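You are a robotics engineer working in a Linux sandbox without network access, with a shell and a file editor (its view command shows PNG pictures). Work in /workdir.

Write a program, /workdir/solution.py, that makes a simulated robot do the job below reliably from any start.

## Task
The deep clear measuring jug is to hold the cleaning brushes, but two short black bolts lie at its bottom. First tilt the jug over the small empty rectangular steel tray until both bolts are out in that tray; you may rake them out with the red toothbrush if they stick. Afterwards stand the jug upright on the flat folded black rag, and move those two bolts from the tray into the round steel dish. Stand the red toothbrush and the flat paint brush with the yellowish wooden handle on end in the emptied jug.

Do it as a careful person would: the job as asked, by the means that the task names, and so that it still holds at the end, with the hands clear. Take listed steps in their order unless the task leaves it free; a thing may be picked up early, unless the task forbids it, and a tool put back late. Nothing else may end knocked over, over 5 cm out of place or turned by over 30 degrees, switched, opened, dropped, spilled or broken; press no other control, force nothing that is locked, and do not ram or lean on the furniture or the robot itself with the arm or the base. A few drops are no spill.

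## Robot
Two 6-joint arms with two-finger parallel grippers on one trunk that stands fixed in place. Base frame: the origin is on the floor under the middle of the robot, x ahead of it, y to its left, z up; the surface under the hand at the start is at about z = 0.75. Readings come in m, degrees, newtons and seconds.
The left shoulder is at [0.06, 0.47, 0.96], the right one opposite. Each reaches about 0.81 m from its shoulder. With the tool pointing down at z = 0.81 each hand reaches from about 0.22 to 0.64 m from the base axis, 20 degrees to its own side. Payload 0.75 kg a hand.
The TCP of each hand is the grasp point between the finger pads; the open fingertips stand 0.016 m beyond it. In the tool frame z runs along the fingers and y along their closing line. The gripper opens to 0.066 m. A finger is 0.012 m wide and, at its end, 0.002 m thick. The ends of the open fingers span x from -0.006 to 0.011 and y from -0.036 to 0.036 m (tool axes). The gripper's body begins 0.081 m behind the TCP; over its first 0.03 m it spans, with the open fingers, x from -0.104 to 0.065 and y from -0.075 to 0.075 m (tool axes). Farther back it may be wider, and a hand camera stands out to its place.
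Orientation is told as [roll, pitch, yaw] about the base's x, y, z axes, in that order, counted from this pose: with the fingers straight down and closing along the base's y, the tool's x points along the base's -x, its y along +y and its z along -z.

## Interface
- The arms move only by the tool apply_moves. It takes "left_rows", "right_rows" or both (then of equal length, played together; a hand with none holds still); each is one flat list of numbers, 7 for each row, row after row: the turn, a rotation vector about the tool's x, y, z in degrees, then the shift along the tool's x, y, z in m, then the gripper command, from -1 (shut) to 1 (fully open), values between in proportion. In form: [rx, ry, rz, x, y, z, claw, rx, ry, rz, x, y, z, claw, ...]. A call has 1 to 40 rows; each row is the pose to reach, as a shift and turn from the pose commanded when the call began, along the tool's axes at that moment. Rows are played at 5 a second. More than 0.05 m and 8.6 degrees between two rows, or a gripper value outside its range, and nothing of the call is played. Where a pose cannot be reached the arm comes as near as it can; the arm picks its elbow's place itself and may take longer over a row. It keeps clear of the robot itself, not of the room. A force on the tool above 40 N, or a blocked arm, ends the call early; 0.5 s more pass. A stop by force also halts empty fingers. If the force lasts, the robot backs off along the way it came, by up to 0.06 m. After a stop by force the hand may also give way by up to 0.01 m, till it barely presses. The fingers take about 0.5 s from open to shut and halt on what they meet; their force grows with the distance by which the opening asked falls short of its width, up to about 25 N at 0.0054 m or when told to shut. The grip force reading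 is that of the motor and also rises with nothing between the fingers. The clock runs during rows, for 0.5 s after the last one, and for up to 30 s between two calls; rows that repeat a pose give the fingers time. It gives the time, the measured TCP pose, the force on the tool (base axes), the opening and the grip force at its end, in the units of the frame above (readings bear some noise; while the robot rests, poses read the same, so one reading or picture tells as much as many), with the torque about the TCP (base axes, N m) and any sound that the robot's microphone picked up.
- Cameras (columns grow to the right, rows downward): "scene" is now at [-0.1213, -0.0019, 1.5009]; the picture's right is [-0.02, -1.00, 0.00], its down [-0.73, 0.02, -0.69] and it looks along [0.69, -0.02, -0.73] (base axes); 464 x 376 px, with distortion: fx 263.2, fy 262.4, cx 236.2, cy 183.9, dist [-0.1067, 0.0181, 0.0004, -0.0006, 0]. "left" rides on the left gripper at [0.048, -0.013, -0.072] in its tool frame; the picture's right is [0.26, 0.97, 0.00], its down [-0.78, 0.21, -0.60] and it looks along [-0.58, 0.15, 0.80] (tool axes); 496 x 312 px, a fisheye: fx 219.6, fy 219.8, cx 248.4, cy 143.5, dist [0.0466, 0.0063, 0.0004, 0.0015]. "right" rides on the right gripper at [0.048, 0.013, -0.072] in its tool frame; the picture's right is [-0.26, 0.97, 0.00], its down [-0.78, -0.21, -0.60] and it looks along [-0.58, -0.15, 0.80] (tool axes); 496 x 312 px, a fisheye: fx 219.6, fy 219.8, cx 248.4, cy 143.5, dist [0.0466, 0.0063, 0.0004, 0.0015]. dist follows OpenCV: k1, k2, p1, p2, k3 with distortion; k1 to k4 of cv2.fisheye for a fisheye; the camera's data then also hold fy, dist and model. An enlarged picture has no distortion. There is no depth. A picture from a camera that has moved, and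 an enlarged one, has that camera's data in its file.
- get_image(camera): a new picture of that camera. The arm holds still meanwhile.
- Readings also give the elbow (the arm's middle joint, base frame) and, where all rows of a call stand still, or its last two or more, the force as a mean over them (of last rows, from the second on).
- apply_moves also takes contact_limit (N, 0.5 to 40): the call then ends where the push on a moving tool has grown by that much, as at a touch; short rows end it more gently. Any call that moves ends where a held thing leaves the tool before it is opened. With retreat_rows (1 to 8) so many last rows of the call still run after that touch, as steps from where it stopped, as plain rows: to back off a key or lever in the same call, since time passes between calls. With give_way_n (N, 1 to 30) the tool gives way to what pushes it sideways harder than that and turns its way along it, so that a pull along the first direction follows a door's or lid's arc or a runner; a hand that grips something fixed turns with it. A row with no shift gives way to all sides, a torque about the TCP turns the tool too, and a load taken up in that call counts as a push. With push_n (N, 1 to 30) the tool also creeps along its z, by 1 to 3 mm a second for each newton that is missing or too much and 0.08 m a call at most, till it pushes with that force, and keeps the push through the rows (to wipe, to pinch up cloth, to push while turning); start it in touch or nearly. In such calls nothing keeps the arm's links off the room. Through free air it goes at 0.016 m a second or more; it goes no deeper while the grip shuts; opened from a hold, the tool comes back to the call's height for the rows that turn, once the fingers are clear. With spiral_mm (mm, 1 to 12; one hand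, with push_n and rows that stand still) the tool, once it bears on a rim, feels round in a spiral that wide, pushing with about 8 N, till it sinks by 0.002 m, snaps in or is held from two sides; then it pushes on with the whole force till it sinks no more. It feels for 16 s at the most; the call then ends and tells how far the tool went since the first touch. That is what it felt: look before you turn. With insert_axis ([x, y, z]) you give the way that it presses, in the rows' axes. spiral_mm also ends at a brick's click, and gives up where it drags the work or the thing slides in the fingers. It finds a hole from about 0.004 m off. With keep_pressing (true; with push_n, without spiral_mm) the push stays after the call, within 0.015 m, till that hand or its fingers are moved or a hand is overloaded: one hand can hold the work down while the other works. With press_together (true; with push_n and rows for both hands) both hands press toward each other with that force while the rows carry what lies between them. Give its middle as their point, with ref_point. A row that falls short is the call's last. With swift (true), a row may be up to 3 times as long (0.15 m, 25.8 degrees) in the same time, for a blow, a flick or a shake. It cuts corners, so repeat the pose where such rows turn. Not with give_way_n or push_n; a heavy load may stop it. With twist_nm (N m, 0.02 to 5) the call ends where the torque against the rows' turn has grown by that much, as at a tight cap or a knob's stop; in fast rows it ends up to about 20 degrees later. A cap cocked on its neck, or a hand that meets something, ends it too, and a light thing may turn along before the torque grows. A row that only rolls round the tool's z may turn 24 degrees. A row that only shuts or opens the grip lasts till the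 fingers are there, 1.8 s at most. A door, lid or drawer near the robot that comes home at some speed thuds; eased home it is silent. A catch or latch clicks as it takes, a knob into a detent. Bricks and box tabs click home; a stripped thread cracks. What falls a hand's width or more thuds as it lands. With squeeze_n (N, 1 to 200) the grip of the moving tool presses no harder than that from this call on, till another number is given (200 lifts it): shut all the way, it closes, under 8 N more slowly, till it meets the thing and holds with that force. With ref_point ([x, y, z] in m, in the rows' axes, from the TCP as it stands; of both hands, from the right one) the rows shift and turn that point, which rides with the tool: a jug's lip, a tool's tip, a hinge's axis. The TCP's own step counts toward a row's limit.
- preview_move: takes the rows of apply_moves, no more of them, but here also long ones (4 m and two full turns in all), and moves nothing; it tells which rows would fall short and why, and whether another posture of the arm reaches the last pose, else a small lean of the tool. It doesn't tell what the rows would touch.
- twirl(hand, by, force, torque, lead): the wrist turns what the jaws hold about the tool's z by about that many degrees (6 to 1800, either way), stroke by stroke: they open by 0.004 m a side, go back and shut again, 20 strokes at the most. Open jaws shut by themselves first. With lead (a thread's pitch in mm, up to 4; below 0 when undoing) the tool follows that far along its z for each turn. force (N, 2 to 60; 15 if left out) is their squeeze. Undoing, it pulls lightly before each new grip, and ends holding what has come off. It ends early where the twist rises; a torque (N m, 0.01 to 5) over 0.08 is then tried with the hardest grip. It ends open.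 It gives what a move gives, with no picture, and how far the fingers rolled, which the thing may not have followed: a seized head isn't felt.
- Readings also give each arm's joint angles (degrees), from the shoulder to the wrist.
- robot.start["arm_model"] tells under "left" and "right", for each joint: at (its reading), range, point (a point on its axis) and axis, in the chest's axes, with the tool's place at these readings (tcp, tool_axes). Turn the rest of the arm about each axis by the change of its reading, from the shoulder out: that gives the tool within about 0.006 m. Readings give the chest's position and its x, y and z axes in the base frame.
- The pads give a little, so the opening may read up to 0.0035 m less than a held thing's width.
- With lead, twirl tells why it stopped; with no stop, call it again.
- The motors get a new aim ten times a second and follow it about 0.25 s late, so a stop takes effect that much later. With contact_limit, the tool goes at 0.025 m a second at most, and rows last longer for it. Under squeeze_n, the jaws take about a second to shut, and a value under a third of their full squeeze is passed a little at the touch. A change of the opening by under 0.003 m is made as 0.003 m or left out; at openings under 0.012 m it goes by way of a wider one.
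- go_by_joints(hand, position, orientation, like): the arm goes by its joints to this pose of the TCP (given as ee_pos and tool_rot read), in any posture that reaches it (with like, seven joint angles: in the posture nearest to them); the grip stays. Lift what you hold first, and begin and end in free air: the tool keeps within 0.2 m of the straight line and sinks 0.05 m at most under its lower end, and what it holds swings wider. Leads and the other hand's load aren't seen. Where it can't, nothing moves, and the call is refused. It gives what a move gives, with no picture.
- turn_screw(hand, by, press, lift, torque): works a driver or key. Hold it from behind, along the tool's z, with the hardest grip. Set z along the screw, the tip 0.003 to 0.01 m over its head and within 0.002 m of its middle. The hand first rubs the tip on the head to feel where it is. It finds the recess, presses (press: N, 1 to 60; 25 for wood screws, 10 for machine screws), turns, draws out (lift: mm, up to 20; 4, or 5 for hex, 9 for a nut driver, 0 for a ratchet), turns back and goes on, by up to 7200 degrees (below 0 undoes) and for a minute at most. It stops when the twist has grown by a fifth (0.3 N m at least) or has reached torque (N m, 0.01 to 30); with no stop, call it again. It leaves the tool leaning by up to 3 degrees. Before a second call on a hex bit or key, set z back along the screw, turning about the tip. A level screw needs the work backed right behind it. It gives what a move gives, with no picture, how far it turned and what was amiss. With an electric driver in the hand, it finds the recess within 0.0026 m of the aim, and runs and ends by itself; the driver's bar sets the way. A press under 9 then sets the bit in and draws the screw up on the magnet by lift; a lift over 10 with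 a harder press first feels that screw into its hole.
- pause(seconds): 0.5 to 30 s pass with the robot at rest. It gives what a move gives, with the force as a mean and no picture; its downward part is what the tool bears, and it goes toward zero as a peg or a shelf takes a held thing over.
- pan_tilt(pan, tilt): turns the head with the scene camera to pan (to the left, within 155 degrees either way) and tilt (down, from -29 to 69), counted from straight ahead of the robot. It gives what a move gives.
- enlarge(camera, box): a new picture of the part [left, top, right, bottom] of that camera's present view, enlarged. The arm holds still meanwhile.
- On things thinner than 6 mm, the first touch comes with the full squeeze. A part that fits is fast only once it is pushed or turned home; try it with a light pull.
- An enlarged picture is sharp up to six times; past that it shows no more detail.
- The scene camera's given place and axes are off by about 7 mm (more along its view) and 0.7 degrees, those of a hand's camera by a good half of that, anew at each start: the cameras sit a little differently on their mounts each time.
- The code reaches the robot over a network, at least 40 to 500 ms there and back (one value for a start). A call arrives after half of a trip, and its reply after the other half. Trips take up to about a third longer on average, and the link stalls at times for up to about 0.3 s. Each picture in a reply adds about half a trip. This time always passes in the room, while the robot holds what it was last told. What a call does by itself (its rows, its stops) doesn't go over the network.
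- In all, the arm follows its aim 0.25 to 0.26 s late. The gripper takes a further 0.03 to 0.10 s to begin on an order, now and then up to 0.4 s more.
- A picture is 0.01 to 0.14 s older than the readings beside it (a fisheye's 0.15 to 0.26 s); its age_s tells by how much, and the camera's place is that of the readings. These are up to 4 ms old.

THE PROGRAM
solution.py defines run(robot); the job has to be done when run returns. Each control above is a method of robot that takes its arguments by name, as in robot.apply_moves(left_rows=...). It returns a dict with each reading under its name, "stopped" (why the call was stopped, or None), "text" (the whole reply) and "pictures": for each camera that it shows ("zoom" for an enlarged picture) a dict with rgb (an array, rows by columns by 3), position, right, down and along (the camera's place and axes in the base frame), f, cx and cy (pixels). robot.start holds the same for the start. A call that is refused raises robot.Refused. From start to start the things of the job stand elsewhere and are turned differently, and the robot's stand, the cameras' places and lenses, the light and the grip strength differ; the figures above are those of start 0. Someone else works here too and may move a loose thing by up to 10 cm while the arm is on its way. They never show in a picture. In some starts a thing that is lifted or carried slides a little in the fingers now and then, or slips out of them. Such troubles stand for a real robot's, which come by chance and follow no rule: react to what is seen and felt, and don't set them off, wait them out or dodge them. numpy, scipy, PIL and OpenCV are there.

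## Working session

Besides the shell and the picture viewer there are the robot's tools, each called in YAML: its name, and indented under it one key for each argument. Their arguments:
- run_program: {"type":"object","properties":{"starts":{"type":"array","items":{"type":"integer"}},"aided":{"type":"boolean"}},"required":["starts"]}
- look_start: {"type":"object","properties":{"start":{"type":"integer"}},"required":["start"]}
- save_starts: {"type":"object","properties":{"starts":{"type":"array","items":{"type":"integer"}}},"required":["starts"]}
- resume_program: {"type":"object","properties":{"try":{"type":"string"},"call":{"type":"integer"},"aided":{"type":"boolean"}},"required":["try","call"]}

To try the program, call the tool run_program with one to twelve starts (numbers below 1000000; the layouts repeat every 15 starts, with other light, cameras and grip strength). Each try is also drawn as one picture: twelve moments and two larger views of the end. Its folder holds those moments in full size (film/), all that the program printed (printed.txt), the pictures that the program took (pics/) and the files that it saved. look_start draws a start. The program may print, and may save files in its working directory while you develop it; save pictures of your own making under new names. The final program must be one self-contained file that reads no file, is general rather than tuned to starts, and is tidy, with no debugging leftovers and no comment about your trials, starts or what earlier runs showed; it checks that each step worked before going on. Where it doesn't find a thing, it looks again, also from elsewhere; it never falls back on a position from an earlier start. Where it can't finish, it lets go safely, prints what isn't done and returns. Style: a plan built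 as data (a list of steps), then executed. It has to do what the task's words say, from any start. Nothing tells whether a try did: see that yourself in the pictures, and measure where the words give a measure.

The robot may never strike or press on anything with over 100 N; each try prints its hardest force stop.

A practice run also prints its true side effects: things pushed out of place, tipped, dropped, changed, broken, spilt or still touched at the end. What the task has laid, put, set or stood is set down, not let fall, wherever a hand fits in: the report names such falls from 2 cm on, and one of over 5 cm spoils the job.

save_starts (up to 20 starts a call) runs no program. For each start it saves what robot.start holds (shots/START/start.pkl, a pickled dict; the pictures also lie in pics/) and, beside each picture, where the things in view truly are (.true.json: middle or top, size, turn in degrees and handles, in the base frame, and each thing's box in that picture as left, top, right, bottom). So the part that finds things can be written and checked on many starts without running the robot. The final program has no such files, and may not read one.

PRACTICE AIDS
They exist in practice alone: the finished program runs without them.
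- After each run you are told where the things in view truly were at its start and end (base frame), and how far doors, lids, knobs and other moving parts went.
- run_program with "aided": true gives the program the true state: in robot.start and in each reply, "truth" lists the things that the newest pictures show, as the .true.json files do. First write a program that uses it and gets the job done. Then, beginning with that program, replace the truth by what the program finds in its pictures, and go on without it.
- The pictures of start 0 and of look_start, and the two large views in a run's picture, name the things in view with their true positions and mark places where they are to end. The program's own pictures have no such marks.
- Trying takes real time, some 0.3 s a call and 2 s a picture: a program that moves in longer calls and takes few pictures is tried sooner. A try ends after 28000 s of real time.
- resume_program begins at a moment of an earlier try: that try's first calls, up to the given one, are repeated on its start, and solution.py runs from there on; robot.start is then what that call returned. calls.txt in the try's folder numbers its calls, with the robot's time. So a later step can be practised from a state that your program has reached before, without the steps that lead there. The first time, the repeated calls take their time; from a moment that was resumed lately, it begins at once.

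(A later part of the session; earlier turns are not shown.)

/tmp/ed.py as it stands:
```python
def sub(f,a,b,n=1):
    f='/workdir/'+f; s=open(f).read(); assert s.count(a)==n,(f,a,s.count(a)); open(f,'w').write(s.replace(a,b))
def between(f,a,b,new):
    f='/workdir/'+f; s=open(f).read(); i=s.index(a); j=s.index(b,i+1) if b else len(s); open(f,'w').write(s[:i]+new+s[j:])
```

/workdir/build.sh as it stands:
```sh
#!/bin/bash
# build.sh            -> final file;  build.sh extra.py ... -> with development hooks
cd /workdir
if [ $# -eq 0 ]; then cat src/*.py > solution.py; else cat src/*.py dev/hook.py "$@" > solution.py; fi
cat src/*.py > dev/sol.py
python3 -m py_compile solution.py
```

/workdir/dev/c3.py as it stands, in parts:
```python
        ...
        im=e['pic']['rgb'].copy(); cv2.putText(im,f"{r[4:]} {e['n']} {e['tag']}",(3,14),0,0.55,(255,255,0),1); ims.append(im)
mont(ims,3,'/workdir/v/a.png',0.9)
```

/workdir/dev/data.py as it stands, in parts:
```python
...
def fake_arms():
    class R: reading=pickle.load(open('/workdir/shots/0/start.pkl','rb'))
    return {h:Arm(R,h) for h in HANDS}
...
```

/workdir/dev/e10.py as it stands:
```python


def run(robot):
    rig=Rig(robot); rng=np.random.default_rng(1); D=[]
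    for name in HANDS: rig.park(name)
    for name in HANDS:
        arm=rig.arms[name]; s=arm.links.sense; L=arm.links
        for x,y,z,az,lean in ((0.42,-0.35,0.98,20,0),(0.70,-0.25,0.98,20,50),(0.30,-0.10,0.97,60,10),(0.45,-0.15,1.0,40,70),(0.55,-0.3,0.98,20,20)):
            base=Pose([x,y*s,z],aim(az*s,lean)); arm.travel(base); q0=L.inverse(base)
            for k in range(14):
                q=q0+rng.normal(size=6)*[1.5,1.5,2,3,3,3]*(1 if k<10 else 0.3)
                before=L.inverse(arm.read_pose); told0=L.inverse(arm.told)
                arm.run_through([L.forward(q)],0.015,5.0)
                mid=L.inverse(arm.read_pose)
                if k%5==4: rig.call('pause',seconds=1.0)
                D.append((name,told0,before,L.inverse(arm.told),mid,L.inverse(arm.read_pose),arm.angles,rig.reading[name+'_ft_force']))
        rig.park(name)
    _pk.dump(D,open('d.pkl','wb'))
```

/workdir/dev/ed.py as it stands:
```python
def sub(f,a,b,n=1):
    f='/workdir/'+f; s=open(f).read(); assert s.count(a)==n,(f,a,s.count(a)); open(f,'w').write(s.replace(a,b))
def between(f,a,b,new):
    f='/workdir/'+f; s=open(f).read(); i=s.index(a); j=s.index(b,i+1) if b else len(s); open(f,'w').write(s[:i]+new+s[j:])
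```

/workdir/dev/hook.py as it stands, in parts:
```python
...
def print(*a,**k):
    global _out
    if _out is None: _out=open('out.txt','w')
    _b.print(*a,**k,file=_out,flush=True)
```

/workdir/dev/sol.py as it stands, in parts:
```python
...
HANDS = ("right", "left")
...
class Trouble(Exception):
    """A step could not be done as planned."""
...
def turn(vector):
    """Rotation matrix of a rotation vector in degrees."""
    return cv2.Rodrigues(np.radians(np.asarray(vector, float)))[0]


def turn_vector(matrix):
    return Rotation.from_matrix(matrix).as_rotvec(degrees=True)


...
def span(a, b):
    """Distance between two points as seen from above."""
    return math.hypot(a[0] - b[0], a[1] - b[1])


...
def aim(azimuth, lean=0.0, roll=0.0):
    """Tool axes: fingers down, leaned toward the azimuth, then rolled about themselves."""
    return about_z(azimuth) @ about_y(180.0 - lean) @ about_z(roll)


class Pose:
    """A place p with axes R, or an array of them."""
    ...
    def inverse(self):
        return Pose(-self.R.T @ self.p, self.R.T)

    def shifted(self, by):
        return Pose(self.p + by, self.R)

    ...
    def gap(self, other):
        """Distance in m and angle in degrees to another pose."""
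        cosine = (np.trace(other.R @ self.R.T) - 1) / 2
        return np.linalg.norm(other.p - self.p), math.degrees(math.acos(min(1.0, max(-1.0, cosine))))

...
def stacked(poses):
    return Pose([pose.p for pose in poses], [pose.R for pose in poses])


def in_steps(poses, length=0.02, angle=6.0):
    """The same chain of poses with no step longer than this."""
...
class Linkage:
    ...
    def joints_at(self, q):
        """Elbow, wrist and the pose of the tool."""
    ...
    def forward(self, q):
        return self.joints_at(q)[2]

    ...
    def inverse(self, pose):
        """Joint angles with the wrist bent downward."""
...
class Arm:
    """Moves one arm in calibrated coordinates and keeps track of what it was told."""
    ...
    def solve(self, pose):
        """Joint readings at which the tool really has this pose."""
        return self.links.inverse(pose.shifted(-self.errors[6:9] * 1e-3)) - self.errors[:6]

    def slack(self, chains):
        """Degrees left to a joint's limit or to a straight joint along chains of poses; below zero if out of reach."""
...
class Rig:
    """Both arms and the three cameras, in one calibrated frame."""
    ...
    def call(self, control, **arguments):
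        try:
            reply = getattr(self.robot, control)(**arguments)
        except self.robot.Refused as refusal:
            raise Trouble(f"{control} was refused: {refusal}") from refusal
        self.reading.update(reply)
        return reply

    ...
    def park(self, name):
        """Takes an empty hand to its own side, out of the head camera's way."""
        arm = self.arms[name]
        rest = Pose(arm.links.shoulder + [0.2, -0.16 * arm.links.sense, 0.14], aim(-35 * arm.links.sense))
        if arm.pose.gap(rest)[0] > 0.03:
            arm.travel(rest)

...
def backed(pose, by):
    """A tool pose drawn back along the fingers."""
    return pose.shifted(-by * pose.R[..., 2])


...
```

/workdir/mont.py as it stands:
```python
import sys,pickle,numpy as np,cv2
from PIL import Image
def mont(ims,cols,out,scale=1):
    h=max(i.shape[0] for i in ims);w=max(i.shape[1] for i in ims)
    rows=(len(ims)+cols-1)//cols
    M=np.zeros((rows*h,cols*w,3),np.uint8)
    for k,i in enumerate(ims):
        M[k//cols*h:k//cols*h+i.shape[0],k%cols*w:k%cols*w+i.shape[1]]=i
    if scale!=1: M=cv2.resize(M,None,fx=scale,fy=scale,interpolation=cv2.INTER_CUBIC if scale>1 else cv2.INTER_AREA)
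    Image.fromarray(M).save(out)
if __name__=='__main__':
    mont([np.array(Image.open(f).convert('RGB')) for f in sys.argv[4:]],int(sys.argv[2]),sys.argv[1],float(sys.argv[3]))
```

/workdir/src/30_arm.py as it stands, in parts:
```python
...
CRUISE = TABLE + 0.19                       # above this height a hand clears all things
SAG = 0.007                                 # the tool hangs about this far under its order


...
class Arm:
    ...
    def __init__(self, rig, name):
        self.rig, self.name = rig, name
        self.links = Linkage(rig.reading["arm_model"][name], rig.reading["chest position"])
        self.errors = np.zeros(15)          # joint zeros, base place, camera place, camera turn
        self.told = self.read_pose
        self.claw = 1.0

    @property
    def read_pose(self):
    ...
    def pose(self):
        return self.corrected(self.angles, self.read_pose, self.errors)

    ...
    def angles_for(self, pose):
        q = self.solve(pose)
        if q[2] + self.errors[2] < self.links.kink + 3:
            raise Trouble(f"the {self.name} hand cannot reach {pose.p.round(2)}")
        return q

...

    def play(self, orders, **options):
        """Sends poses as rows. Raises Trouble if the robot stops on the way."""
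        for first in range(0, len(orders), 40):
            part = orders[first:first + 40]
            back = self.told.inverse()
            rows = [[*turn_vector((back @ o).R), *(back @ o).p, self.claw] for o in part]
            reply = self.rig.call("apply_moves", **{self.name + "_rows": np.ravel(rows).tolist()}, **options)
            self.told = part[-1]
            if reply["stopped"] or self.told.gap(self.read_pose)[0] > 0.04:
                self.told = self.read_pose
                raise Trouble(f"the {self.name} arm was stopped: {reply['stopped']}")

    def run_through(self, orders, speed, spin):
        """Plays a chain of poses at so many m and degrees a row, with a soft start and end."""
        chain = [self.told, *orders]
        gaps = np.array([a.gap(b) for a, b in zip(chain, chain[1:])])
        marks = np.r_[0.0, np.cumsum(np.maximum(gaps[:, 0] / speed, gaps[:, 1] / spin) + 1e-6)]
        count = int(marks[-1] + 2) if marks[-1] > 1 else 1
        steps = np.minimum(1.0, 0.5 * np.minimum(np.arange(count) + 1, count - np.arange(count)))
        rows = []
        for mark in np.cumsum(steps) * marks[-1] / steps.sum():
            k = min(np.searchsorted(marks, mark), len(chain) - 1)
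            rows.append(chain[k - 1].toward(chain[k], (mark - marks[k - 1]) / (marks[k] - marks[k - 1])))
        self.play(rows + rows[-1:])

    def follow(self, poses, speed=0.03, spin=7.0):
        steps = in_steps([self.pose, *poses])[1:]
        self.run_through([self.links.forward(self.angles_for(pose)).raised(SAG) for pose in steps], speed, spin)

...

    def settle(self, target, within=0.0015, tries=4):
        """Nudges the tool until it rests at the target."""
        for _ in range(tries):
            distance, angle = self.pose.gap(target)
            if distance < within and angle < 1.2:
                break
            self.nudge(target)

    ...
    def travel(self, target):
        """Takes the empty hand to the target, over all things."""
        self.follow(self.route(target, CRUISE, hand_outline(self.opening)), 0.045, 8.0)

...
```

run_program:
  starts: [0,1,2]

```text
start 0: the program crashed; ended at 98 s after 59 calls; force stops 0; side effects: none; picture: runs/016_start0/film.png
truly, at the start (base frame, m): measuring jug middle [0.45, -0.115, 0.822], turned -90.0 degrees; small steel tray middle [0.43, -0.38, 0.766], turned -90.0 degrees; folded dark rag middle [0.397, 0.259, 0.757], turned -101.0 degrees; short bolt middle [0.45, -0.092, 0.759], turned -90.0 degrees; steel parts dish middle [0.725, -0.239, 0.771], turned -97.0 degrees; short bolt middle [0.45, -0.132, 0.759], turned -90.0 degrees; old toothbrush middle [0.34, -0.191, 0.757], turned -90.0 degrees; parts brush middle [0.27, -0.205, 0.754], turned -125.0 degrees; green cloth middle [0.437, -0.605, 0.762], its own corners [[0.346, -0.63, 0.751], [0.424, -0.682, 0.751], [0.491, -0.572, 0.751], [0.333, -0.575, 0.751]], 46% lying open
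truly, at the end (base frame, m): measuring jug middle [0.45, -0.115, 0.822], turned -90.0 degrees; small steel tray middle [0.43, -0.38, 0.766], turned -90.0 degrees; folded dark rag middle [0.397, 0.259, 0.757], turned -101.0 degrees; steel parts dish middle [0.725, -0.239, 0.771], turned -97.0 degrees; old toothbrush middle [0.34, -0.191, 0.757], turned -90.0 degrees; parts brush middle [0.27, -0.205, 0.754], turned -125.0 degrees; red screwdriver middle [0.527, 0.63, 0.77], turned -32.0 degrees; ratchet handle middle [0.579, 0.722, 0.804], turned -165.0 degrees; club hammer middle [0.662, 0.707, 0.789], turned -163.0 degrees
truly, parts that move: blow gun trigger turns from 0 (shut) to 20 (open) degrees: -0 at the start, -0 to -0 on the way, -0 at the end
Traceback (most recent call last):
  File "solution.py", line 1650, in run
    arm.run_through([L.forward(q)],0.015,5.0)
    ~~~~~~~~~~~~~~~^^^^^^^^^^^^^^^^^^^^^^^^^^
  File "solution.py", line 697, in run_through
    self.play(rows + rows[-1:])
    ~~~~~~~~~^^^^^^^^^^^^^^^^^^
  File "solution.py", line 684, in play
    raise Trouble(f"the {self.name} arm was stopped: {reply['stopped']}")
<run_path>.Trouble: the right arm was stopped: None

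start 1: the program crashed; ended at 108 s after 67 calls; force stops 0; side effects: none; picture: runs/016_start1/film.png
truly, at the start (base frame, m): measuring jug middle [0.45, -0.015, 0.822], turned -90.0 degrees; small steel tray middle [0.43, -0.28, 0.766], turned -90.0 degrees; folded dark rag middle [0.349, 0.315, 0.757], turned -55.0 degrees; steel parts dish middle [0.631, -0.041, 0.771], turned 134.0 degrees; old toothbrush middle [0.283, 0.012, 0.757], turned 150.0 degrees; parts brush middle [0.256, -0.165, 0.754], turned -112.0 degrees
truly, at the end (base frame, m): measuring jug middle [0.45, -0.015, 0.822], turned -90.0 degrees; small steel tray middle [0.43, -0.28, 0.766], turned -90.0 degrees; folded dark rag middle [0.349, 0.315, 0.757], turned -55.0 degrees; short bolt middle [0.45, 0.007, 0.759], turned -90.0 degrees; steel parts dish middle [0.631, -0.041, 0.771], turned 134.0 degrees; short bolt middle [0.45, -0.033, 0.759], turned -90.0 degrees; old toothbrush middle [0.283, 0.012, 0.757], turned 150.0 degrees; parts brush middle [0.256, -0.165, 0.754], turned -112.0 degrees; green cloth middle [0.437, -0.506, 0.762], its own corners [[0.346, -0.53, 0.751], [0.424, -0.582, 0.751], [0.491, -0.472, 0.751], [0.333, -0.475, 0.751]], 46% lying open; red screwdriver middle [0.527, 0.73, 0.77], turned -32.0 degrees
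Traceback (most recent call last):
  File "solution.py", line 1650, in run
    arm.run_through([L.forward(q)],0.015,5.0)
    ~~~~~~~~~~~~~~~^^^^^^^^^^^^^^^^^^^^^^^^^^
  File "solution.py", line 697, in run_through
    self.play(rows + rows[-1:])
    ~~~~~~~~~^^^^^^^^^^^^^^^^^^
  File "solution.py", line 684, in play
    raise Trouble(f"the {self.name} arm was stopped: {reply['stopped']}")
<run_path>.Trouble: the right arm was stopped: None

start 2: the program crashed; ended at 94 s after 58 calls; force stops 0; side effects: none; picture: runs/016_start2/film.png
truly, at the start (base frame, m): measuring jug middle [0.45, -0.115, 0.822], turned -90.0 degrees; small steel tray middle [0.43, -0.38, 0.766], turned -90.0 degrees; folded dark rag middle [0.362, 0.16, 0.757], turned 18.0 degrees; short bolt middle [0.45, -0.092, 0.759], turned -90.0 degrees; steel parts dish middle [0.713, -0.179, 0.771], turned -47.0 degrees; short bolt middle [0.45, -0.132, 0.759], turned -90.0 degrees; old toothbrush middle [0.34, -0.191, 0.757], turned -90.0 degrees; parts brush middle [0.28, -0.257, 0.754], turned -90.0 degrees; green cloth middle [0.437, -0.605, 0.762], its own corners [[0.346, -0.63, 0.751], [0.424, -0.682, 0.751], [0.491, -0.572, 0.751], [0.333, -0.575, 0.751]], 46% lying open
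truly, at the end (base frame, m): measuring jug middle [0.45, -0.115, 0.822], turned -90.0 degrees; small steel tray middle [0.43, -0.38, 0.766], turned -90.0 degrees; folded dark rag middle [0.362, 0.16, 0.757], turned 18.0 degrees; steel parts dish middle [0.713, -0.179, 0.771], turned -47.0 degrees; old toothbrush middle [0.34, -0.191, 0.757], turned -90.0 degrees; parts brush middle [0.28, -0.257, 0.754], turned -90.0 degrees; red screwdriver middle [0.527, 0.63, 0.77], turned -32.0 degrees; ratchet handle middle [0.579, 0.722, 0.804], turned -165.0 degrees; club hammer middle [0.662, 0.707, 0.789], turned -163.0 degrees
Traceback (most recent call last):
  File "solution.py", line 1650, in run
    arm.run_through([L.forward(q)],0.015,5.0)
    ~~~~~~~~~~~~~~~^^^^^^^^^^^^^^^^^^^^^^^^^^
  File "solution.py", line 697, in run_through
    self.play(rows + rows[-1:])
    ~~~~~~~~~^^^^^^^^^^^^^^^^^^
  File "solution.py", line 684, in play
    raise Trouble(f"the {self.name} arm was stopped: {reply['stopped']}")
<run_path>.Trouble: the right arm was stopped: None
```

```bash
cd /workdir/runs && for s in 0 1 2; do tail -4 016_start$s/out.txt | cut -c1-330; echo; done; tail -3 016_start0/calls.txt | cut -c1-300; grep -B3 -m2 'was stopped' 015_start11/out.txt | cut -c1-300
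```

```text
  #56 t=94.2 r n=2 p=[ 0.447 -0.149  0.992] z=[ 0.69  0.59 -0.41] q=[  39.    4.  123.  176.   12. -176.] w=0.0661 gf=0.1 F=[-4.0, -5.5, -5.5]
  #57 t=95.0 r n=4 p=[ 0.447 -0.148  0.993] z=[ 0.69  0.59 -0.41] q=[  39.    4.  123.  176.   12. -176.] w=0.0661 gf=0.0 F=[-3.6, -4.8, -6.0] right hand out of reach, approached as far as the arm can: row 1 (row 1: joint 4, 6 at its end (1 is at the shoulder); short by 0.006 m and 3.0 degrees)
  #58 t=96.0 r n=5 p=[ 0.451 -0.15   0.996] z=[ 0.7   0.59 -0.41] q=[  39.    4.  122.  176.   12. -175.] w=0.0661 gf=0.0 F=[-7.5, -6.9, -2.9] right hand out of reach, approached as far as the arm can: row 2 (row 2: joint 4, 6 at its end (1 is at the shoulder); short by 0.007 m and 5.0 degrees)
  #59 t=97.5 r n=4 p=[ 0.435 -0.129  1.002] z=[ 0.66  0.66 -0.36] q=[  41.    4.  123.  167.   16. -173.] w=0.0661 gf=0.1 F=[7.2, 6.8, 0.3]

  #63 t=101.9 r n=4 p=[ 0.438 -0.141  1.001] z=[ 0.69  0.65 -0.32] q=[  40.    4.  125.  170.   21. -176.] w=0.066 gf=0.1 F=[9.7, 7.2, -0.3]
  #64 t=103.5 r n=4 p=[ 0.435 -0.149  0.984] z=[ 0.66  0.64 -0.4 ] q=[  39.    4.  126.  163.   17. -173.] w=0.066 gf=0.2 F=[10.9, 9.2, -4.8]
  #65 t=104.9 r n=4 p=[ 0.415 -0.145  0.965] z=[ 0.64  0.63 -0.45] q=[  41.    4.  128.  168.   15. -169.] w=0.066 gf=0.0 F=[10.5, 7.1, -6.2]
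  #67 t=107.9 r n=4 p=[ 0.425 -0.155  0.968] z=[ 0.65  0.61 -0.45] q=[  39.    4.  128.  166.   15. -173.] w=0.066 gf=0.1 F=[0.1, 0.4, -7.3]

  #55 t=91.0 r n=4 p=[ 0.441 -0.152  0.982] z=[ 0.69  0.6  -0.4 ] q=[  39.    4.  125.  175.   16. -175.] w=0.066 gf=0.0 F=[14.0, 8.6, -6.4]
  #56 t=92.0 r n=2 p=[ 0.446 -0.149  0.989] z=[ 0.69  0.59 -0.41] q=[  39.    4.  123.  175.   13. -175.] w=0.066 gf=0.1 F=[-5.3, -3.9, -6.6]
  #57 t=92.8 r n=4 p=[ 0.446 -0.149  0.989] z=[ 0.69  0.59 -0.41] q=[  39.    4.  123.  175.   13. -175.] w=0.066 gf=0.1 F=[-5.0, -3.4, -6.9] right hand out of reach, approached as far as the arm can: row 1 (row 1: joint 4, 6 at its end (1 is at the shoulder); short by 0.007 m and 3.0 degrees)
  #58 t=93.8 r n=5 p=[ 0.45  -0.15   0.992] z=[ 0.69  0.59 -0.41] q=[  39.    4.  122.  174.   12. -174.] w=0.066 gf=0.0 F=[-9.1, -6.0, -3.8] right hand out of reach, approached as far as the arm can: row 2 (row 2: joint 4, 6 at its end (1 is at the shoulder); short by 0.007 m and 5.0 degrees)

57 95.0 s apply_moves
58 96.0 s apply_moves
59 97.5 s apply_moves
  #212 t=487.5 l n=2 p=[0.61  0.071 0.793] z=[ 0.46 -0.38 -0.8 ] q=[34. 57. 56.  7. 32. -6.] w=0.0055 gf=20.9 F=[1.3, -0.2, 11.5]
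  #213 t=488.7 l n=2 p=[0.61  0.071 0.792] z=[ 0.46 -0.38 -0.8 ] q=[34. 57. 56.  7. 31. -5.] w=0.0055 gf=21.5 F=[10.5, -8.7, 12.8]
  #214 t=490.2 l n=4 p=[0.611 0.07  0.792] z=[ 0.46 -0.39 -0.8 ] q=[34. 58. 56.  8. 31. -6.] w=0.0055 gf=21.1 F=[-14.4, 8.5, 21.3]
While trying to move one bolt into the dish: the left arm was stopped: None.
--
> put
> bring
  #215 t=494.0 l n=14 p=[ 0.421 -0.146  0.813] z=[ 0.11 -0.76 -0.64] q=[ 53.  62.  49.  47.  31. -53.] w=0.0055 gf=20.9 F=[-14.7, 18.9, 6.8]
While trying to move one bolt into the dish: the left arm was stopped: None.
```

```bash
cd /workdir && sed -i 's/(0.45,-0.15,1.0,40,70)/(0.45,-0.2,0.96,0,75)/' dev/e10.py && ./build.sh dev/e10.py && cd dev && python3 -c "
from data import *
a=fake_arms()['right'];s=a.links.sense
for x,y,z,az,lean in ((0.42,-0.35,0.98,20,0),(0.70,-0.25,0.98,20,50),(0.30,-0.10,0.97,60,10),(0.45,-0.2,0.96,0,75),(0.55,-0.3,0.98,20,20)):
    P=Pose([x,y*s,z],aim(az*s,lean)); print(s,a.slack(stacked([P])),a.solve(P))"
```

```text
1.0 50.08640925775252 [18.421  5.587 98.499  0.    75.914 -1.579]
1.0 14.547446728674252 [18.659 37.188 63.289  2.083 29.547 -2.674]
1.0 50.30126802535054 [56.77  11.093 93.623  0.617 65.301 -3.439]
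1.0 36.15684404153936 [  53.861   14.724  123.376 -107.846   55.035  138.843]
1.0 44.31818180400039 [18.99  19.337 81.348  0.402 59.318 -1.154]
```

run_program:
  starts: [0,1,2]
  aided: true

```text
start 0: the program ran to its end; ended at 284 s after 174 calls; force stops 0; side effects: none; picture: runs/017_start0/film.png
truly, at the start (base frame, m): measuring jug middle [0.45, -0.115, 0.822], turned -90.0 degrees; small steel tray middle [0.43, -0.38, 0.766], turned -90.0 degrees; folded dark rag middle [0.397, 0.259, 0.757], turned -101.0 degrees; short bolt middle [0.45, -0.092, 0.759], turned -90.0 degrees; steel parts dish middle [0.725, -0.239, 0.771], turned -97.0 degrees; short bolt middle [0.45, -0.132, 0.759], turned -90.0 degrees; old toothbrush middle [0.34, -0.191, 0.757], turned -90.0 degrees; parts brush middle [0.27, -0.205, 0.754], turned -125.0 degrees; green cloth middle [0.437, -0.605, 0.762], its own corners [[0.346, -0.63, 0.751], [0.424, -0.682, 0.751], [0.491, -0.572, 0.751], [0.333, -0.575, 0.751]], 46% lying open
truly, at the end (base frame, m): measuring jug middle [0.45, -0.115, 0.822], turned -90.0 degrees; small steel tray middle [0.43, -0.38, 0.766], turned -90.0 degrees; folded dark rag middle [0.397, 0.259, 0.757], turned -101.0 degrees; steel parts dish middle [0.725, -0.239, 0.771], turned -97.0 degrees; short bolt middle [0.45, -0.132, 0.759], turned -90.0 degrees; old toothbrush middle [0.34, -0.191, 0.757], turned -90.0 degrees; parts brush middle [0.27, -0.205, 0.754], turned -125.0 degrees; green cloth middle [0.437, -0.605, 0.762], its own corners [[0.346, -0.63, 0.751], [0.424, -0.682, 0.751], [0.491, -0.572, 0.751], [0.333, -0.575, 0.751]], 46% lying open; red screwdriver middle [0.527, 0.63, 0.77], turned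 -32.0 degrees; ratchet handle middle [0.579, 0.722, 0.804], turned -165.0 degrees; club hammer middle [0.662, 0.707, 0.789], turned -163.0 degrees; unwashed fork leg middle [0.283, -0.938, 0.772], turned -90.0 degrees
truly, parts that move: blow gun trigger turns from 0 (shut) to 20 (open) degrees: -0 at the start, -0 to -0 on the way, -0 at the end

start 1: the program ran to its end; ended at 281 s after 174 calls; force stops 0; side effects: none; picture: runs/017_start1/film.png
truly, at the start (base frame, m): measuring jug middle [0.45, -0.015, 0.822], turned -90.0 degrees; small steel tray middle [0.43, -0.28, 0.766], turned -90.0 degrees; folded dark rag middle [0.349, 0.315, 0.757], turned -55.0 degrees; steel parts dish middle [0.631, -0.041, 0.771], turned 134.0 degrees; old toothbrush middle [0.283, 0.012, 0.757], turned 150.0 degrees; parts brush middle [0.256, -0.165, 0.754], turned -112.0 degrees
truly, at the end (base frame, m): measuring jug middle [0.45, -0.015, 0.822], turned -90.0 degrees; small steel tray middle [0.43, -0.28, 0.766], turned -90.0 degrees; folded dark rag middle [0.349, 0.315, 0.757], turned -55.0 degrees; steel parts dish middle [0.631, -0.041, 0.771], turned 134.0 degrees; old toothbrush middle [0.283, 0.012, 0.757], turned 150.0 degrees; parts brush middle [0.256, -0.165, 0.754], turned -112.0 degrees; unwashed fork leg middle [0.283, -0.838, 0.772], turned -90.0 degrees; green cloth middle [0.437, -0.506, 0.762], its own corners [[0.346, -0.53, 0.751], [0.424, -0.582, 0.751], [0.491, -0.472, 0.751], [0.333, -0.475, 0.751]], 46% lying open; red screwdriver middle [0.527, 0.73, 0.77], turned -32.0 degrees; fork inner tube middle [0.372, -0.89, 0.762], turned 0.0 degrees
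truly, parts that move: blow gun trigger turns from 0 (shut) to 20 (open) degrees: -0 at the start, -0 to -0 on the way, -0 at the end

start 2: the program ran to its end; ended at 280 s after 174 calls; force stops 0; side effects: none; picture: runs/017_start2/film.png
truly, at the start (base frame, m): measuring jug middle [0.45, -0.115, 0.822], turned -90.0 degrees; small steel tray middle [0.43, -0.38, 0.766], turned -90.0 degrees; folded dark rag middle [0.362, 0.16, 0.757], turned 18.0 degrees; short bolt middle [0.45, -0.092, 0.759], turned -90.0 degrees; steel parts dish middle [0.713, -0.179, 0.771], turned -47.0 degrees; short bolt middle [0.45, -0.132, 0.759], turned -90.0 degrees; old toothbrush middle [0.34, -0.191, 0.757], turned -90.0 degrees; parts brush middle [0.28, -0.257, 0.754], turned -90.0 degrees; green cloth middle [0.437, -0.605, 0.762], its own corners [[0.346, -0.63, 0.751], [0.424, -0.682, 0.751], [0.491, -0.572, 0.751], [0.333, -0.575, 0.751]], 46% lying open
truly, at the end (base frame, m): measuring jug middle [0.45, -0.115, 0.822], turned -90.0 degrees; small steel tray middle [0.43, -0.38, 0.766], turned -90.0 degrees; folded dark rag middle [0.362, 0.16, 0.757], turned 18.0 degrees; steel parts dish middle [0.713, -0.179, 0.771], turned -47.0 degrees; old toothbrush middle [0.34, -0.191, 0.757], turned -90.0 degrees; parts brush middle [0.28, -0.257, 0.754], turned -90.0 degrees; green cloth middle [0.437, -0.605, 0.762], its own corners [[0.346, -0.63, 0.751], [0.424, -0.682, 0.751], [0.491, -0.572, 0.751], [0.333, -0.575, 0.751]], 46% lying open; red screwdriver middle [0.527, 0.63, 0.77], turned -32.0 degrees; ratchet handle middle [0.579, 0.722, 0.804], turned -165.0 degrees; club hammer middle [0.662, 0.707, 0.789], turned -163.0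 degrees; unwashed fork leg middle [0.283, -0.938, 0.772], turned -90.0 degrees
```

```bash
cd /workdir/dev && cat > c4.py <<'E'
from data import *
W,H=300,260
img=np.full((6*H,6*W,3),255,np.uint8)
cols=[(255,0,0),(0,160,0),(0,0,255),(200,0,200),(0,170,170)]
for si,s in enumerate((0,1,2)):
    D=pickle.load(open(f'/workdir/runs/017_start{s}/d.pkl','rb'))
    for hi,h in enumerate(HANDS):
        E=[d for d in D if d[0]==h]; row=2*si+hi
        for j in range(6):
            ox,oy=j*W+W//2,row*H+H//2
            cv2.line(img,(ox-140,oy),(ox+140,oy),(180,180,180)); cv2.line(img,(ox,oy-120),(ox,oy+120),(180,180,180))
            for t in (-2,-1,1,2): cv2.line(img,(ox-140,oy-t*50),(ox+140,oy-t*50),(230,230,230))
            cv2.putText(img,f's{s} {h} j{j}',(j*W+5,row*H+15),0,0.5,(0,0,0))
            for k,d in enumerate(E):
                mv=d[4][j]-d[2][j]; lag=d[3][j]-d[4][j]
                cv2.circle(img,(int(ox+np.clip(mv*25,-140,140)),int(oy-np.clip(lag*50,-125,125))),2,cols[k//14],-1)
        print(s,h,'creep',np.abs([d[5]-d[4] for d in E[4::5]]).max(0))
cv2.imwrite('/workdir/v/a.png',img[:,:,::-1])
E
python3 c4.py
```

```text
0 right creep [0.022 0.046 0.08  0.001 0.034 0.022]
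0 left creep [0.046 0.052 0.036 0.107 0.099 0.071]
1 right creep [0.121 0.146 0.173 0.004 0.128 0.12 ]
1 left creep [0.014 0.05  0.125 0.001 0.074 0.015]
2 right creep [0.031 0.269 0.099 0.192 0.435 0.016]
2 left creep [0.042 0.074 0.06  0.108 0.073 0.062]
```

View /workdir/v/a.png

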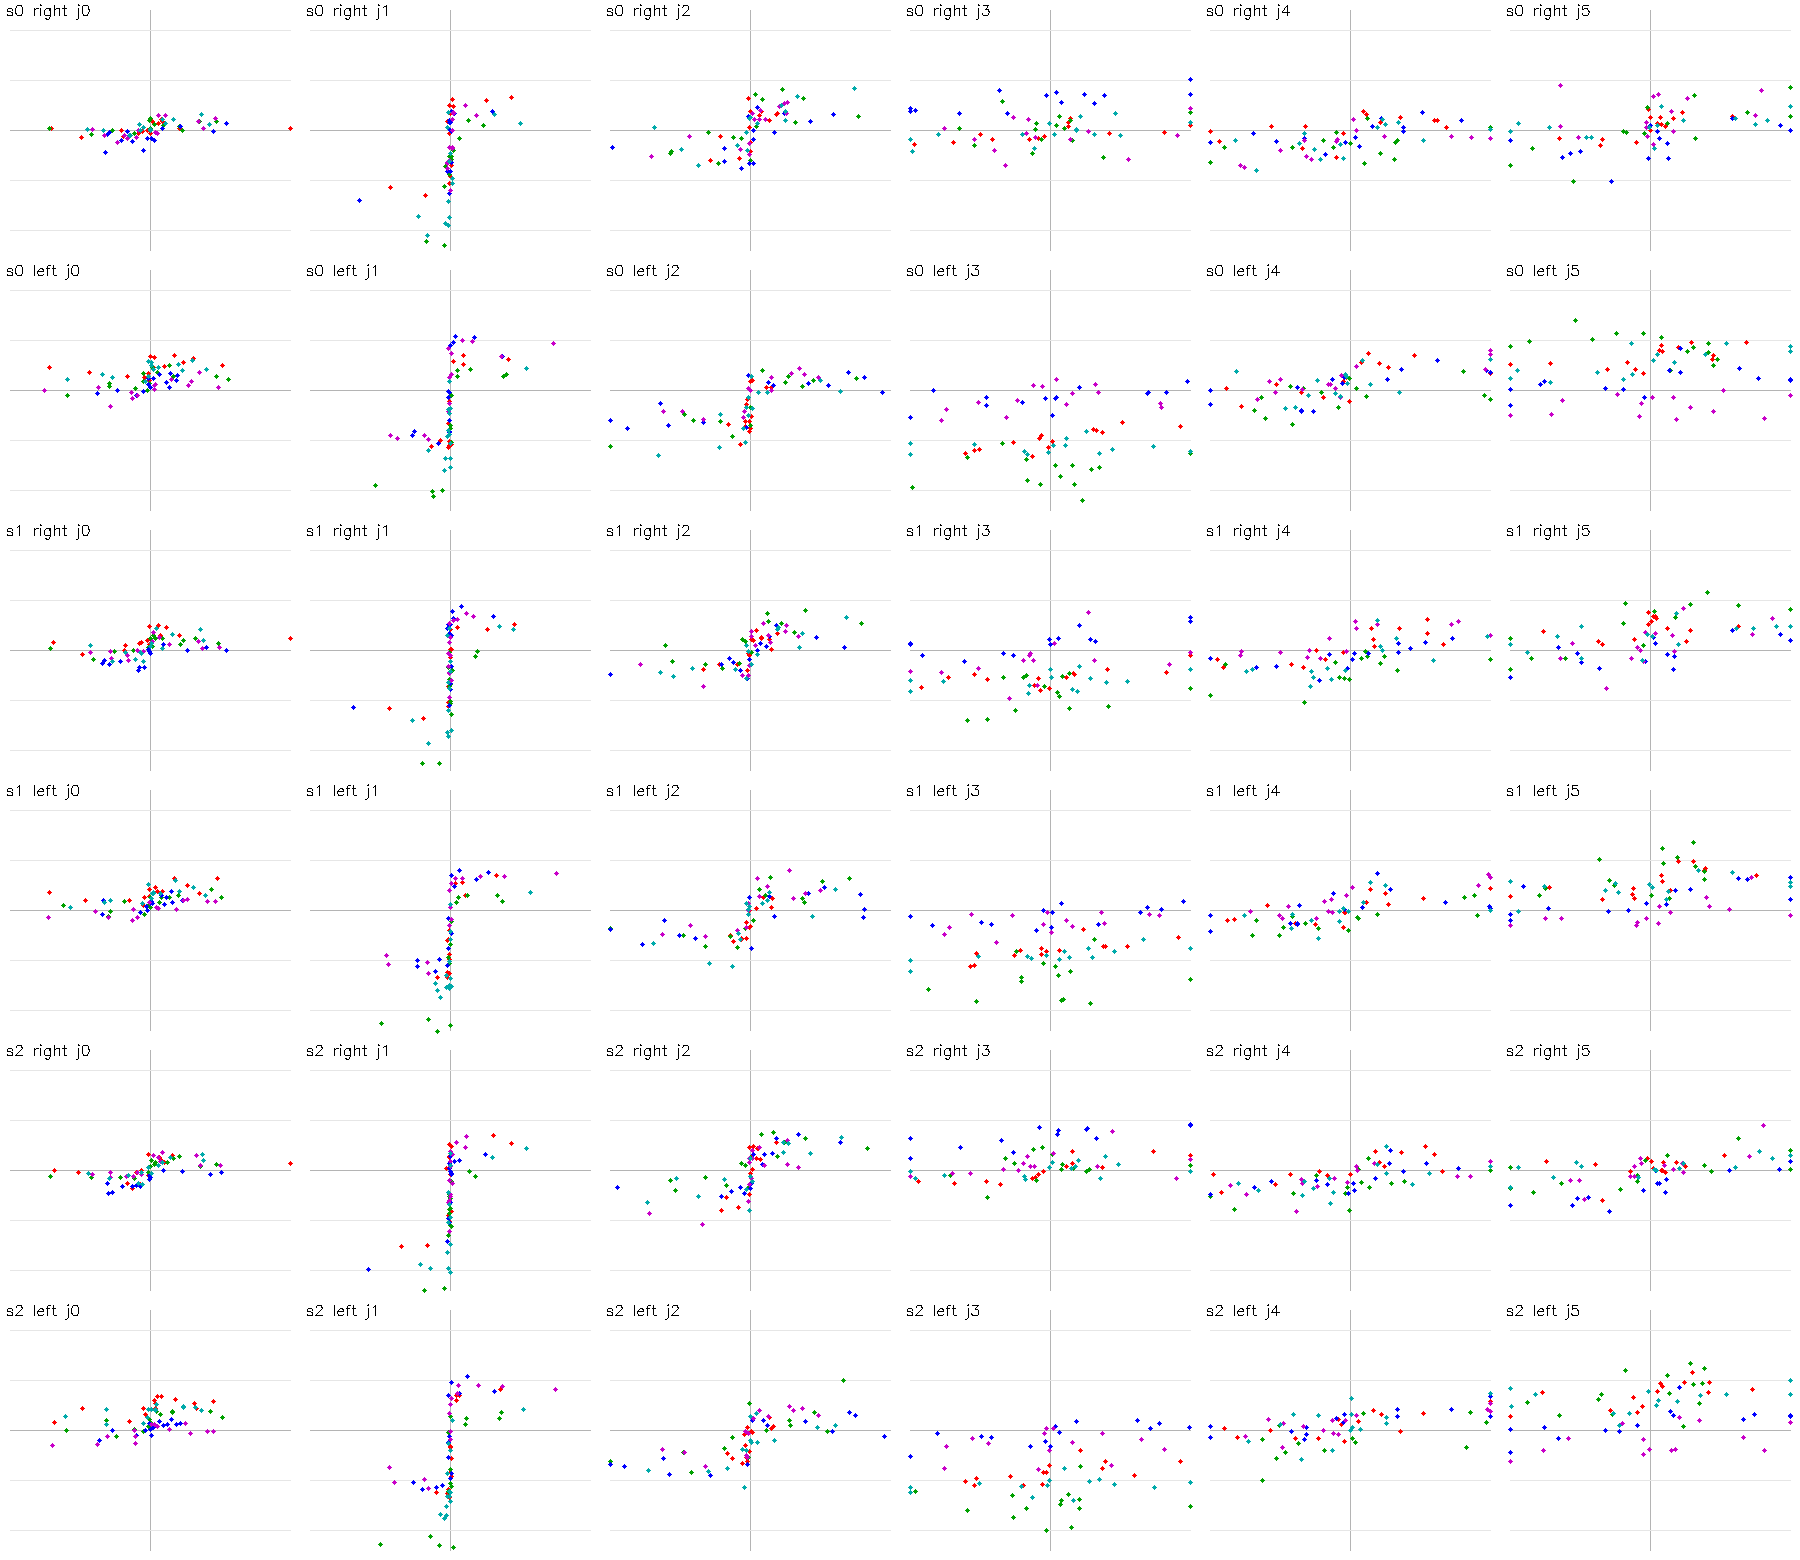

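```bash
cd /workdir/dev && cat > c5.py <<'E'
from data import *
arms=fake_arms()
for s in range(0,20,2):
    try: S=pickle.load(open(f'/workdir/shots/{s}/start.pkl','rb')); print(s,S['left_tool_rot'],S['right_tool_rot'],S['left_ee_pos'],S['right_ee_pos'])
    except Exception as e: pass
for s in (0,1,2):
    D=pickle.load(open(f'/workdir/runs/017_start{s}/d.pkl','rb')); S=pickle.load(open(f'/workdir/shots/{s}/start.pkl','rb'))
    for h in HANDS:
        L=arms[h].links; E=[d for d in D if d[0]==h]
        class R: reading=S
        P0=Arm(R,h).read_pose
        act=np.array([d[4] for d in E]); mv=act-np.array([d[2] for d in E]); T=stacked([L.forward(d[3]) for d in E])
        J=[L.joints_at(q) for q in act]
        r=np.array([span(j[2].p,L.shoulder)*0.5+0.5*span(j[1],L.shoulder) for j in J])-0.45
        def res(x,full=False):
            C=Pose(P0.p+x[:3]*1e-3,turn(x[3:6])@P0.R)@P0.inverse()
            lag=L.inverse(C@T)-act
            d=np.tile(x[6:12],(len(E),1)); d[:,1]+=x[12]*r
            g=np.zeros_like(d); g[:,1]=x[13]+x[14]*r; g[:,2]=x[15]; g[:,4]=x[16]
            e=np.where(np.abs(mv)>0.15,lag-g-d*np.sign(mv),0)
            if full: return np.sqrt((e**2).sum(0)/(np.abs(mv)>0.15).sum(0)), turn_vector(turn(x[3:6])@P0.R@aim(0).T)
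            return np.r_[e.ravel(),x[:3]*0.02]
        x=least_squares(res,np.zeros(17)).x
        print(s,h,'C',x[:6].round(1),'d',x[6:12].round(2),'dr',x[12].round(1),'g',x[13:].round(2),'rms',res(x,1)[0].round(2),'rot0',res(x,1)[1].round(1))
print(r[::14])
E
python3 c5.py
```

```text
0 [0.8, 0.5, -0.1] [-0.2, 0.6, 0.2] [0.2882, 0.0345, 1.0793] [0.3638, -0.3502, 1.0822]
2 [0.7, 0.5, 0.0] [-0.1, 0.5, 0.1] [0.2871, 0.0418, 1.0797] [0.3648, -0.3804, 1.0826]
4 [0.6, 0.3, 0.0] [-0.6, 0.3, 0.0] [0.2811, 0.0729, 1.0808] [0.2655, -0.1165, 1.0811]
6 [0.7, 0.4, -0.1] [-0.5, 0.4, 0.0] [0.2731, 0.0989, 1.0809] [0.3049, -0.1799, 1.0815]
8 [0.8, 0.4, -0.1] [-0.3, 0.5, 0.1] [0.2895, 0.0266, 1.0792] [0.315, -0.2758, 1.1115]
10 [0.7, 0.4, -0.1] [-0.4, 0.4, 0.0] [0.2877, 0.0382, 1.0799] [0.3088, -0.2831, 1.1382]
12 [0.5, 0.3, -0.1] [-0.4, 0.3, 0.1] [0.2794, 0.0787, 1.0814] [0.3026, -0.184, 1.1274]
14 [0.7, 0.3, 0.0] [-0.3, 0.3, 0.1] [0.2746, 0.095, 1.0808] [0.3099, -0.1723, 1.0825]
16 [0.7, 0.3, -0.1] [-0.5, 0.1, 0.1] [0.2798, 0.0765, 1.0804] [0.2689, -0.1088, 1.1153]
18 [0.7, 0.3, -0.1] [-0.5, 0.4, 0.0] [0.2755, 0.0911, 1.1178] [0.3026, -0.1843, 1.0821]
0 right C [-0.8 -0.4  5.3  0.3 -0.8 -0.1] d [0.1  0.96 0.39 0.09 0.16 0.21] dr -0.7 g [-1.24 -1.64 -0.36  0.04] rms [0.1  0.35 0.22 0.23 0.22 0.28] rot0 [ 0.1 -0.2  0.1]
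0 left C [-0.7  1.7 10.2 -1.2 -0.5 -0. ] d [0.12 0.95 0.42 0.08 0.22 0.09] dr 1.5 g [-1.12 -2.5  -0.39  0.03] rms [0.09 0.11 0.2  0.22 0.23 0.24] rot0 [-0.4 -0.  -0.1]
1 right C [-1.1 -1.   7.8  0.8 -0.7  0.1] d [0.15 0.96 0.33 0.13 0.24 0.21] dr 1.2 g [-1.19 -3.03 -0.53  0.09] rms [0.11 0.12 0.19 0.26 0.19 0.28] rot0 [ 0.3 -0.4  0.1]
1 left C [-0.5  1.2  7.6 -1.  -0.4 -0. ] d [0.12 0.95 0.42 0.08 0.21 0.17] dr 1.9 g [-1.14 -2.62 -0.36  0.02] rms [0.09 0.11 0.21 0.23 0.19 0.23] rot0 [-0.5 -0.2 -0. ]
2 right C [-0.4 -0.1  4.9  0.3 -0.8 -0. ] d [0.17 1.1  0.45 0.11 0.19 0.17] dr 0.6 g [-1.33 -2.66 -0.42  0.02] rms [0.08 0.13 0.21 0.19 0.2  0.23] rot0 [ 0.2 -0.3  0.1]
2 left C [-1.   1.5 10.1 -1.2 -0.6 -0. ] d [0.13 1.02 0.37 0.11 0.18 0.16] dr 1.5 g [-1.25 -3.2  -0.33  0.02] rms [0.09 0.1  0.25 0.24 0.25 0.25] rot0 [-0.5 -0.1 -0. ]
[-0.072  0.153 -0.008 -0.052  0.034]
```

```bash
cd /workdir/dev && cat > ed3.py <<'E'
from ed import *
A='src/30_arm.py'
sub(A,'SAG = 0.007                                 # the tool hangs about this far under its order\n','')
sub(A,'''        self.told = self.read_pose
        self.claw = 1.0
''','''        self.claw = 1.0
        self.told, self.way = self.resting_order()
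''')
between(A,'    def play(self','    def run_through','''    def lead(self, q, way):
        """Degrees by which the order has to be ahead of the soft joints, for their load and for their friction."""
        _, wrist, tool = self.links.joints_at(q)
        lever = span((wrist + tool.p) / 2, self.links.shoulder) - 0.45
        friction = np.array([0.11, 0.92 + 1.4 * lever, 0.35, 0.08, 0.16, 0.14])
        return [0, -1.2 - 2.8 * lever, -0.4, 0, 0, 0] + way * friction

    def resting_order(self):
        """The order that holds a resting arm where it is, and the way in which each joint last turned."""
        q, way = self.links.inverse(self.read_pose), np.array([0, 0.45, 0.45, 0, 0, 0])
        return self.links.forward(q + self.lead(q, way)), way

    def play(self, orders):
        """Sends poses as rows. Raises Trouble if the robot stops on the way."""
        for first in range(0, len(orders), 40):
            part = orders[first:first + 40]
            back = self.told.inverse()
            rows = [[*turn_vector((back @ o).R), *(back @ o).p, self.claw] for o in part]
            reply = self.rig.call("apply_moves", **{self.name + "_rows": np.ravel(rows).tolist()})
            self.told = part[-1]
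            if reply["stopped"]:
                self.told, self.way = self.resting_order()
                raise Trouble(f"the {self.name} arm was stopped: {reply['stopped']}")
            if self.told.gap(self.read_pose)[0] > 0.055:
                raise Trouble(f"the {self.name} arm is held back")

''')
between(A,'    def follow(self','    def settle','''    def follow(self, poses, speed=0.03, spin=7.0, trim=0.0):
        """Moves the tool through the poses. A joint's slack is taken up before it turns round."""
        joints, orders = [self.angles_for(pose) for pose in in_steps([self.pose, *poses])], []
        for ends in zip(joints, joints[1:]):
            self.way = np.clip(self.way + (ends[1] - ends[0]) / 0.06, -1, 1)
            orders += [self.links.forward(q + self.lead(q, self.way) + trim) for q in ends]
        self.run_through(orders, speed, spin)

    def nudge(self, target, speed=0.012):
        """A short, exact move: the lag that the joints show now is allowed for."""
        q = self.solve(self.pose)
        lag = self.links.inverse(self.told) - q - self.lead(q, self.way)
        self.follow([target], speed, 5.0, np.clip(lag, -2.5, 2.5))

''')
E
python3 ed3.py; cat > e11.py <<'E'


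def run(robot):
    rig=Rig(robot); rng=np.random.default_rng(1)
    for name in HANDS: rig.park(name)
    for name in HANDS:
        arm=rig.arms[name]; s=arm.links.sense; L=arm.links; E=[]
        for x,y,z,az,lean in ((0.42,-0.35,0.98,20,0),(0.72,-0.25,0.96,20,50),(0.30,-0.10,0.97,60,10),(0.45,-0.2,0.96,0,75)):
            base=Pose([x,y*s,z],aim(az*s,lean)); arm.travel(base); e=[f'trav {((arm.pose.p-base.p)*1e3).round()}']
            for T in (base,backed(base,-0.025),backed(base,-0.04),base,base.shifted([0,0.004,-0.003])):
                g=[]
                for k in range(3):
                    arm.nudge(T); d,a=arm.pose.gap(T); g.append(f'{d*1e3:.1f}')
                    if d<0.0015: break
                e.append('/'.join(g))
            _b.print(name[0],*e)
        rig.park(name)
E
cd ..; ./build.sh dev/e11.py
```

```text
(no output)
```

run_program:
  starts: [3,8]
  aided: true

```text
start 3: the program ran to its end; ended at 133 s after 81 calls; force stops 0; side effects: none; picture: runs/018_start3/film.png
truly, at the start (base frame, m): measuring jug middle [0.45, -0.015, 0.822], turned -90.0 degrees; small steel tray middle [0.43, -0.28, 0.766], turned -90.0 degrees; folded dark rag middle [0.349, 0.338, 0.757], turned -61.0 degrees; short bolt middle [0.45, 0.007, 0.759], turned -90.0 degrees; steel parts dish middle [0.711, -0.215, 0.771], turned -90.0 degrees; old toothbrush middle [0.281, -0.036, 0.757], turned -125.0 degrees; parts brush middle [0.239, -0.225, 0.754], turned -89.0 degrees
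truly, at the end (base frame, m): measuring jug middle [0.45, -0.015, 0.822], turned -90.0 degrees; small steel tray middle [0.43, -0.28, 0.766], turned -90.0 degrees; folded dark rag middle [0.349, 0.338, 0.757], turned -61.0 degrees; steel parts dish middle [0.711, -0.215, 0.771], turned -90.0 degrees; old toothbrush middle [0.281, -0.036, 0.757], turned -125.0 degrees; parts brush middle [0.239, -0.225, 0.754], turned -89.0 degrees; unwashed fork leg middle [0.283, -0.838, 0.772], turned -90.0 degrees; green cloth middle [0.437, -0.506, 0.762], its own corners [[0.346, -0.53, 0.751], [0.424, -0.582, 0.751], [0.491, -0.472, 0.751], [0.333, -0.475, 0.751]], 46% lying open; red screwdriver middle [0.527, 0.73, 0.77], turned -32.0 degrees; fork inner tube middle [0.372, -0.89, 0.762], turned 0.0 degrees; fork inner tube middle [0.412, -0.89, 0.762], turned 0.0 degrees
truly, parts that move: blow gun trigger turns from 0 (shut) to 20 (open) degrees: -0 at the start, -0 to -0 on the way, -0 at the end
r trav [-1.  0.  0.] 1.2 1.5/0.4 0.7 4.2/1.5/0.8 0.7
r trav [-3.  0.  2.] 1.0 1.5/3.1/2.2 5.5/1.3 4.2/2.1/1.7 4.2/1.6/2.0
r trav [ 2.  1. -1.] 0.8 4.1/1.8/1.5 2.3/0.7 5.4/1.1 2.9/1.6/0.6
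r trav [1. 2. 2.] 1.2 1.8/1.1 1.4 1.4 2.1/0.5
l trav [-1. -0.  0.] 0.8 2.8/1.4 0.5 4.1/0.7 1.3
l trav [-0. -1.  2.] 3.3/1.2 3.9/3.0/1.9 4.1/0.5 1.5 0.9
l trav [-0. -1.  3.] 1.4 0.9 1.1 5.1/2.3/1.9 1.3
l trav [ 0. -1.  3.] 0.6 2.4/1.1 1.1 1.7/0.3 1.9/0.8

start 8: the program ran to its end; ended at 131 s after 82 calls; force stops 0; side effects: none; picture: runs/018_start8/film.png
truly, at the start (base frame, m): measuring jug middle [0.45, -0.115, 0.822], turned -90.0 degrees; small steel tray middle [0.43, -0.38, 0.766], turned -90.0 degrees; folded dark rag middle [0.356, 0.153, 0.757], turned 164.0 degrees; steel parts dish middle [0.712, -0.185, 0.771], turned 132.0 degrees; old toothbrush middle [0.289, -0.1, 0.757], turned 128.0 degrees; parts brush middle [0.248, -0.297, 0.754], turned -89.0 degrees
truly, at the end (base frame, m): measuring jug middle [0.45, -0.115, 0.822], turned -90.0 degrees; small steel tray middle [0.43, -0.38, 0.766], turned -90.0 degrees; folded dark rag middle [0.356, 0.153, 0.757], turned 164.0 degrees; steel parts dish middle [0.712, -0.185, 0.771], turned 132.0 degrees; old toothbrush middle [0.289, -0.1, 0.757], turned 128.0 degrees; parts brush middle [0.248, -0.297, 0.754], turned -89.0 degrees; green cloth middle [0.437, -0.605, 0.762], its own corners [[0.346, -0.63, 0.751], [0.424, -0.682, 0.751], [0.491, -0.572, 0.751], [0.333, -0.575, 0.751]], 46% lying open; red screwdriver middle [0.527, 0.63, 0.77], turned -32.0 degrees; unwashed fork leg middle [0.283, -0.938, 0.772], turned -90.0 degrees; ratchet handle middle [0.579, 0.722, 0.804], turned -165.0 degrees; club hammer middle [0.662, 0.707, 0.789], turned -163.0 degrees
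truly, parts that move: blow gun trigger turns from 0 (shut) to 20 (open) degrees: -0 at the start, -0 to -0 on the way, -0 at the end
r trav [-1. -1. -1.] 2.0/1.6/1.1 3.8/0.6 2.0/2.6/1.6 0.7 4.2/0.8
r trav [-1. -5.  1.] 1.2 2.7/1.1 1.4 2.1/1.9/1.4 3.8/1.3
r trav [ 1. -2.  0.] 1.3 4.4/2.4/1.4 1.2 3.4/0.2 3.0/2.1/1.8
r trav [ 1. -1.  2.] 0.3 1.7/1.4 2.6/1.1 2.3/0.8 2.2/0.5
l trav [-2. -1.  1.] 0.3 1.1 0.7 1.0 1.5/1.1
l trav [-1.  0.  1.] 2.6/6.0/4.6 1.0 1.8/0.4 1.6/0.8 2.4/0.9
l trav [3. 1. 2.] 1.8/1.9/0.9 1.4 1.4 1.8/0.9 1.3
l trav [-0. -0.  3.] 0.8 1.6/1.4 2.6/0.9 0.9 1.0
```

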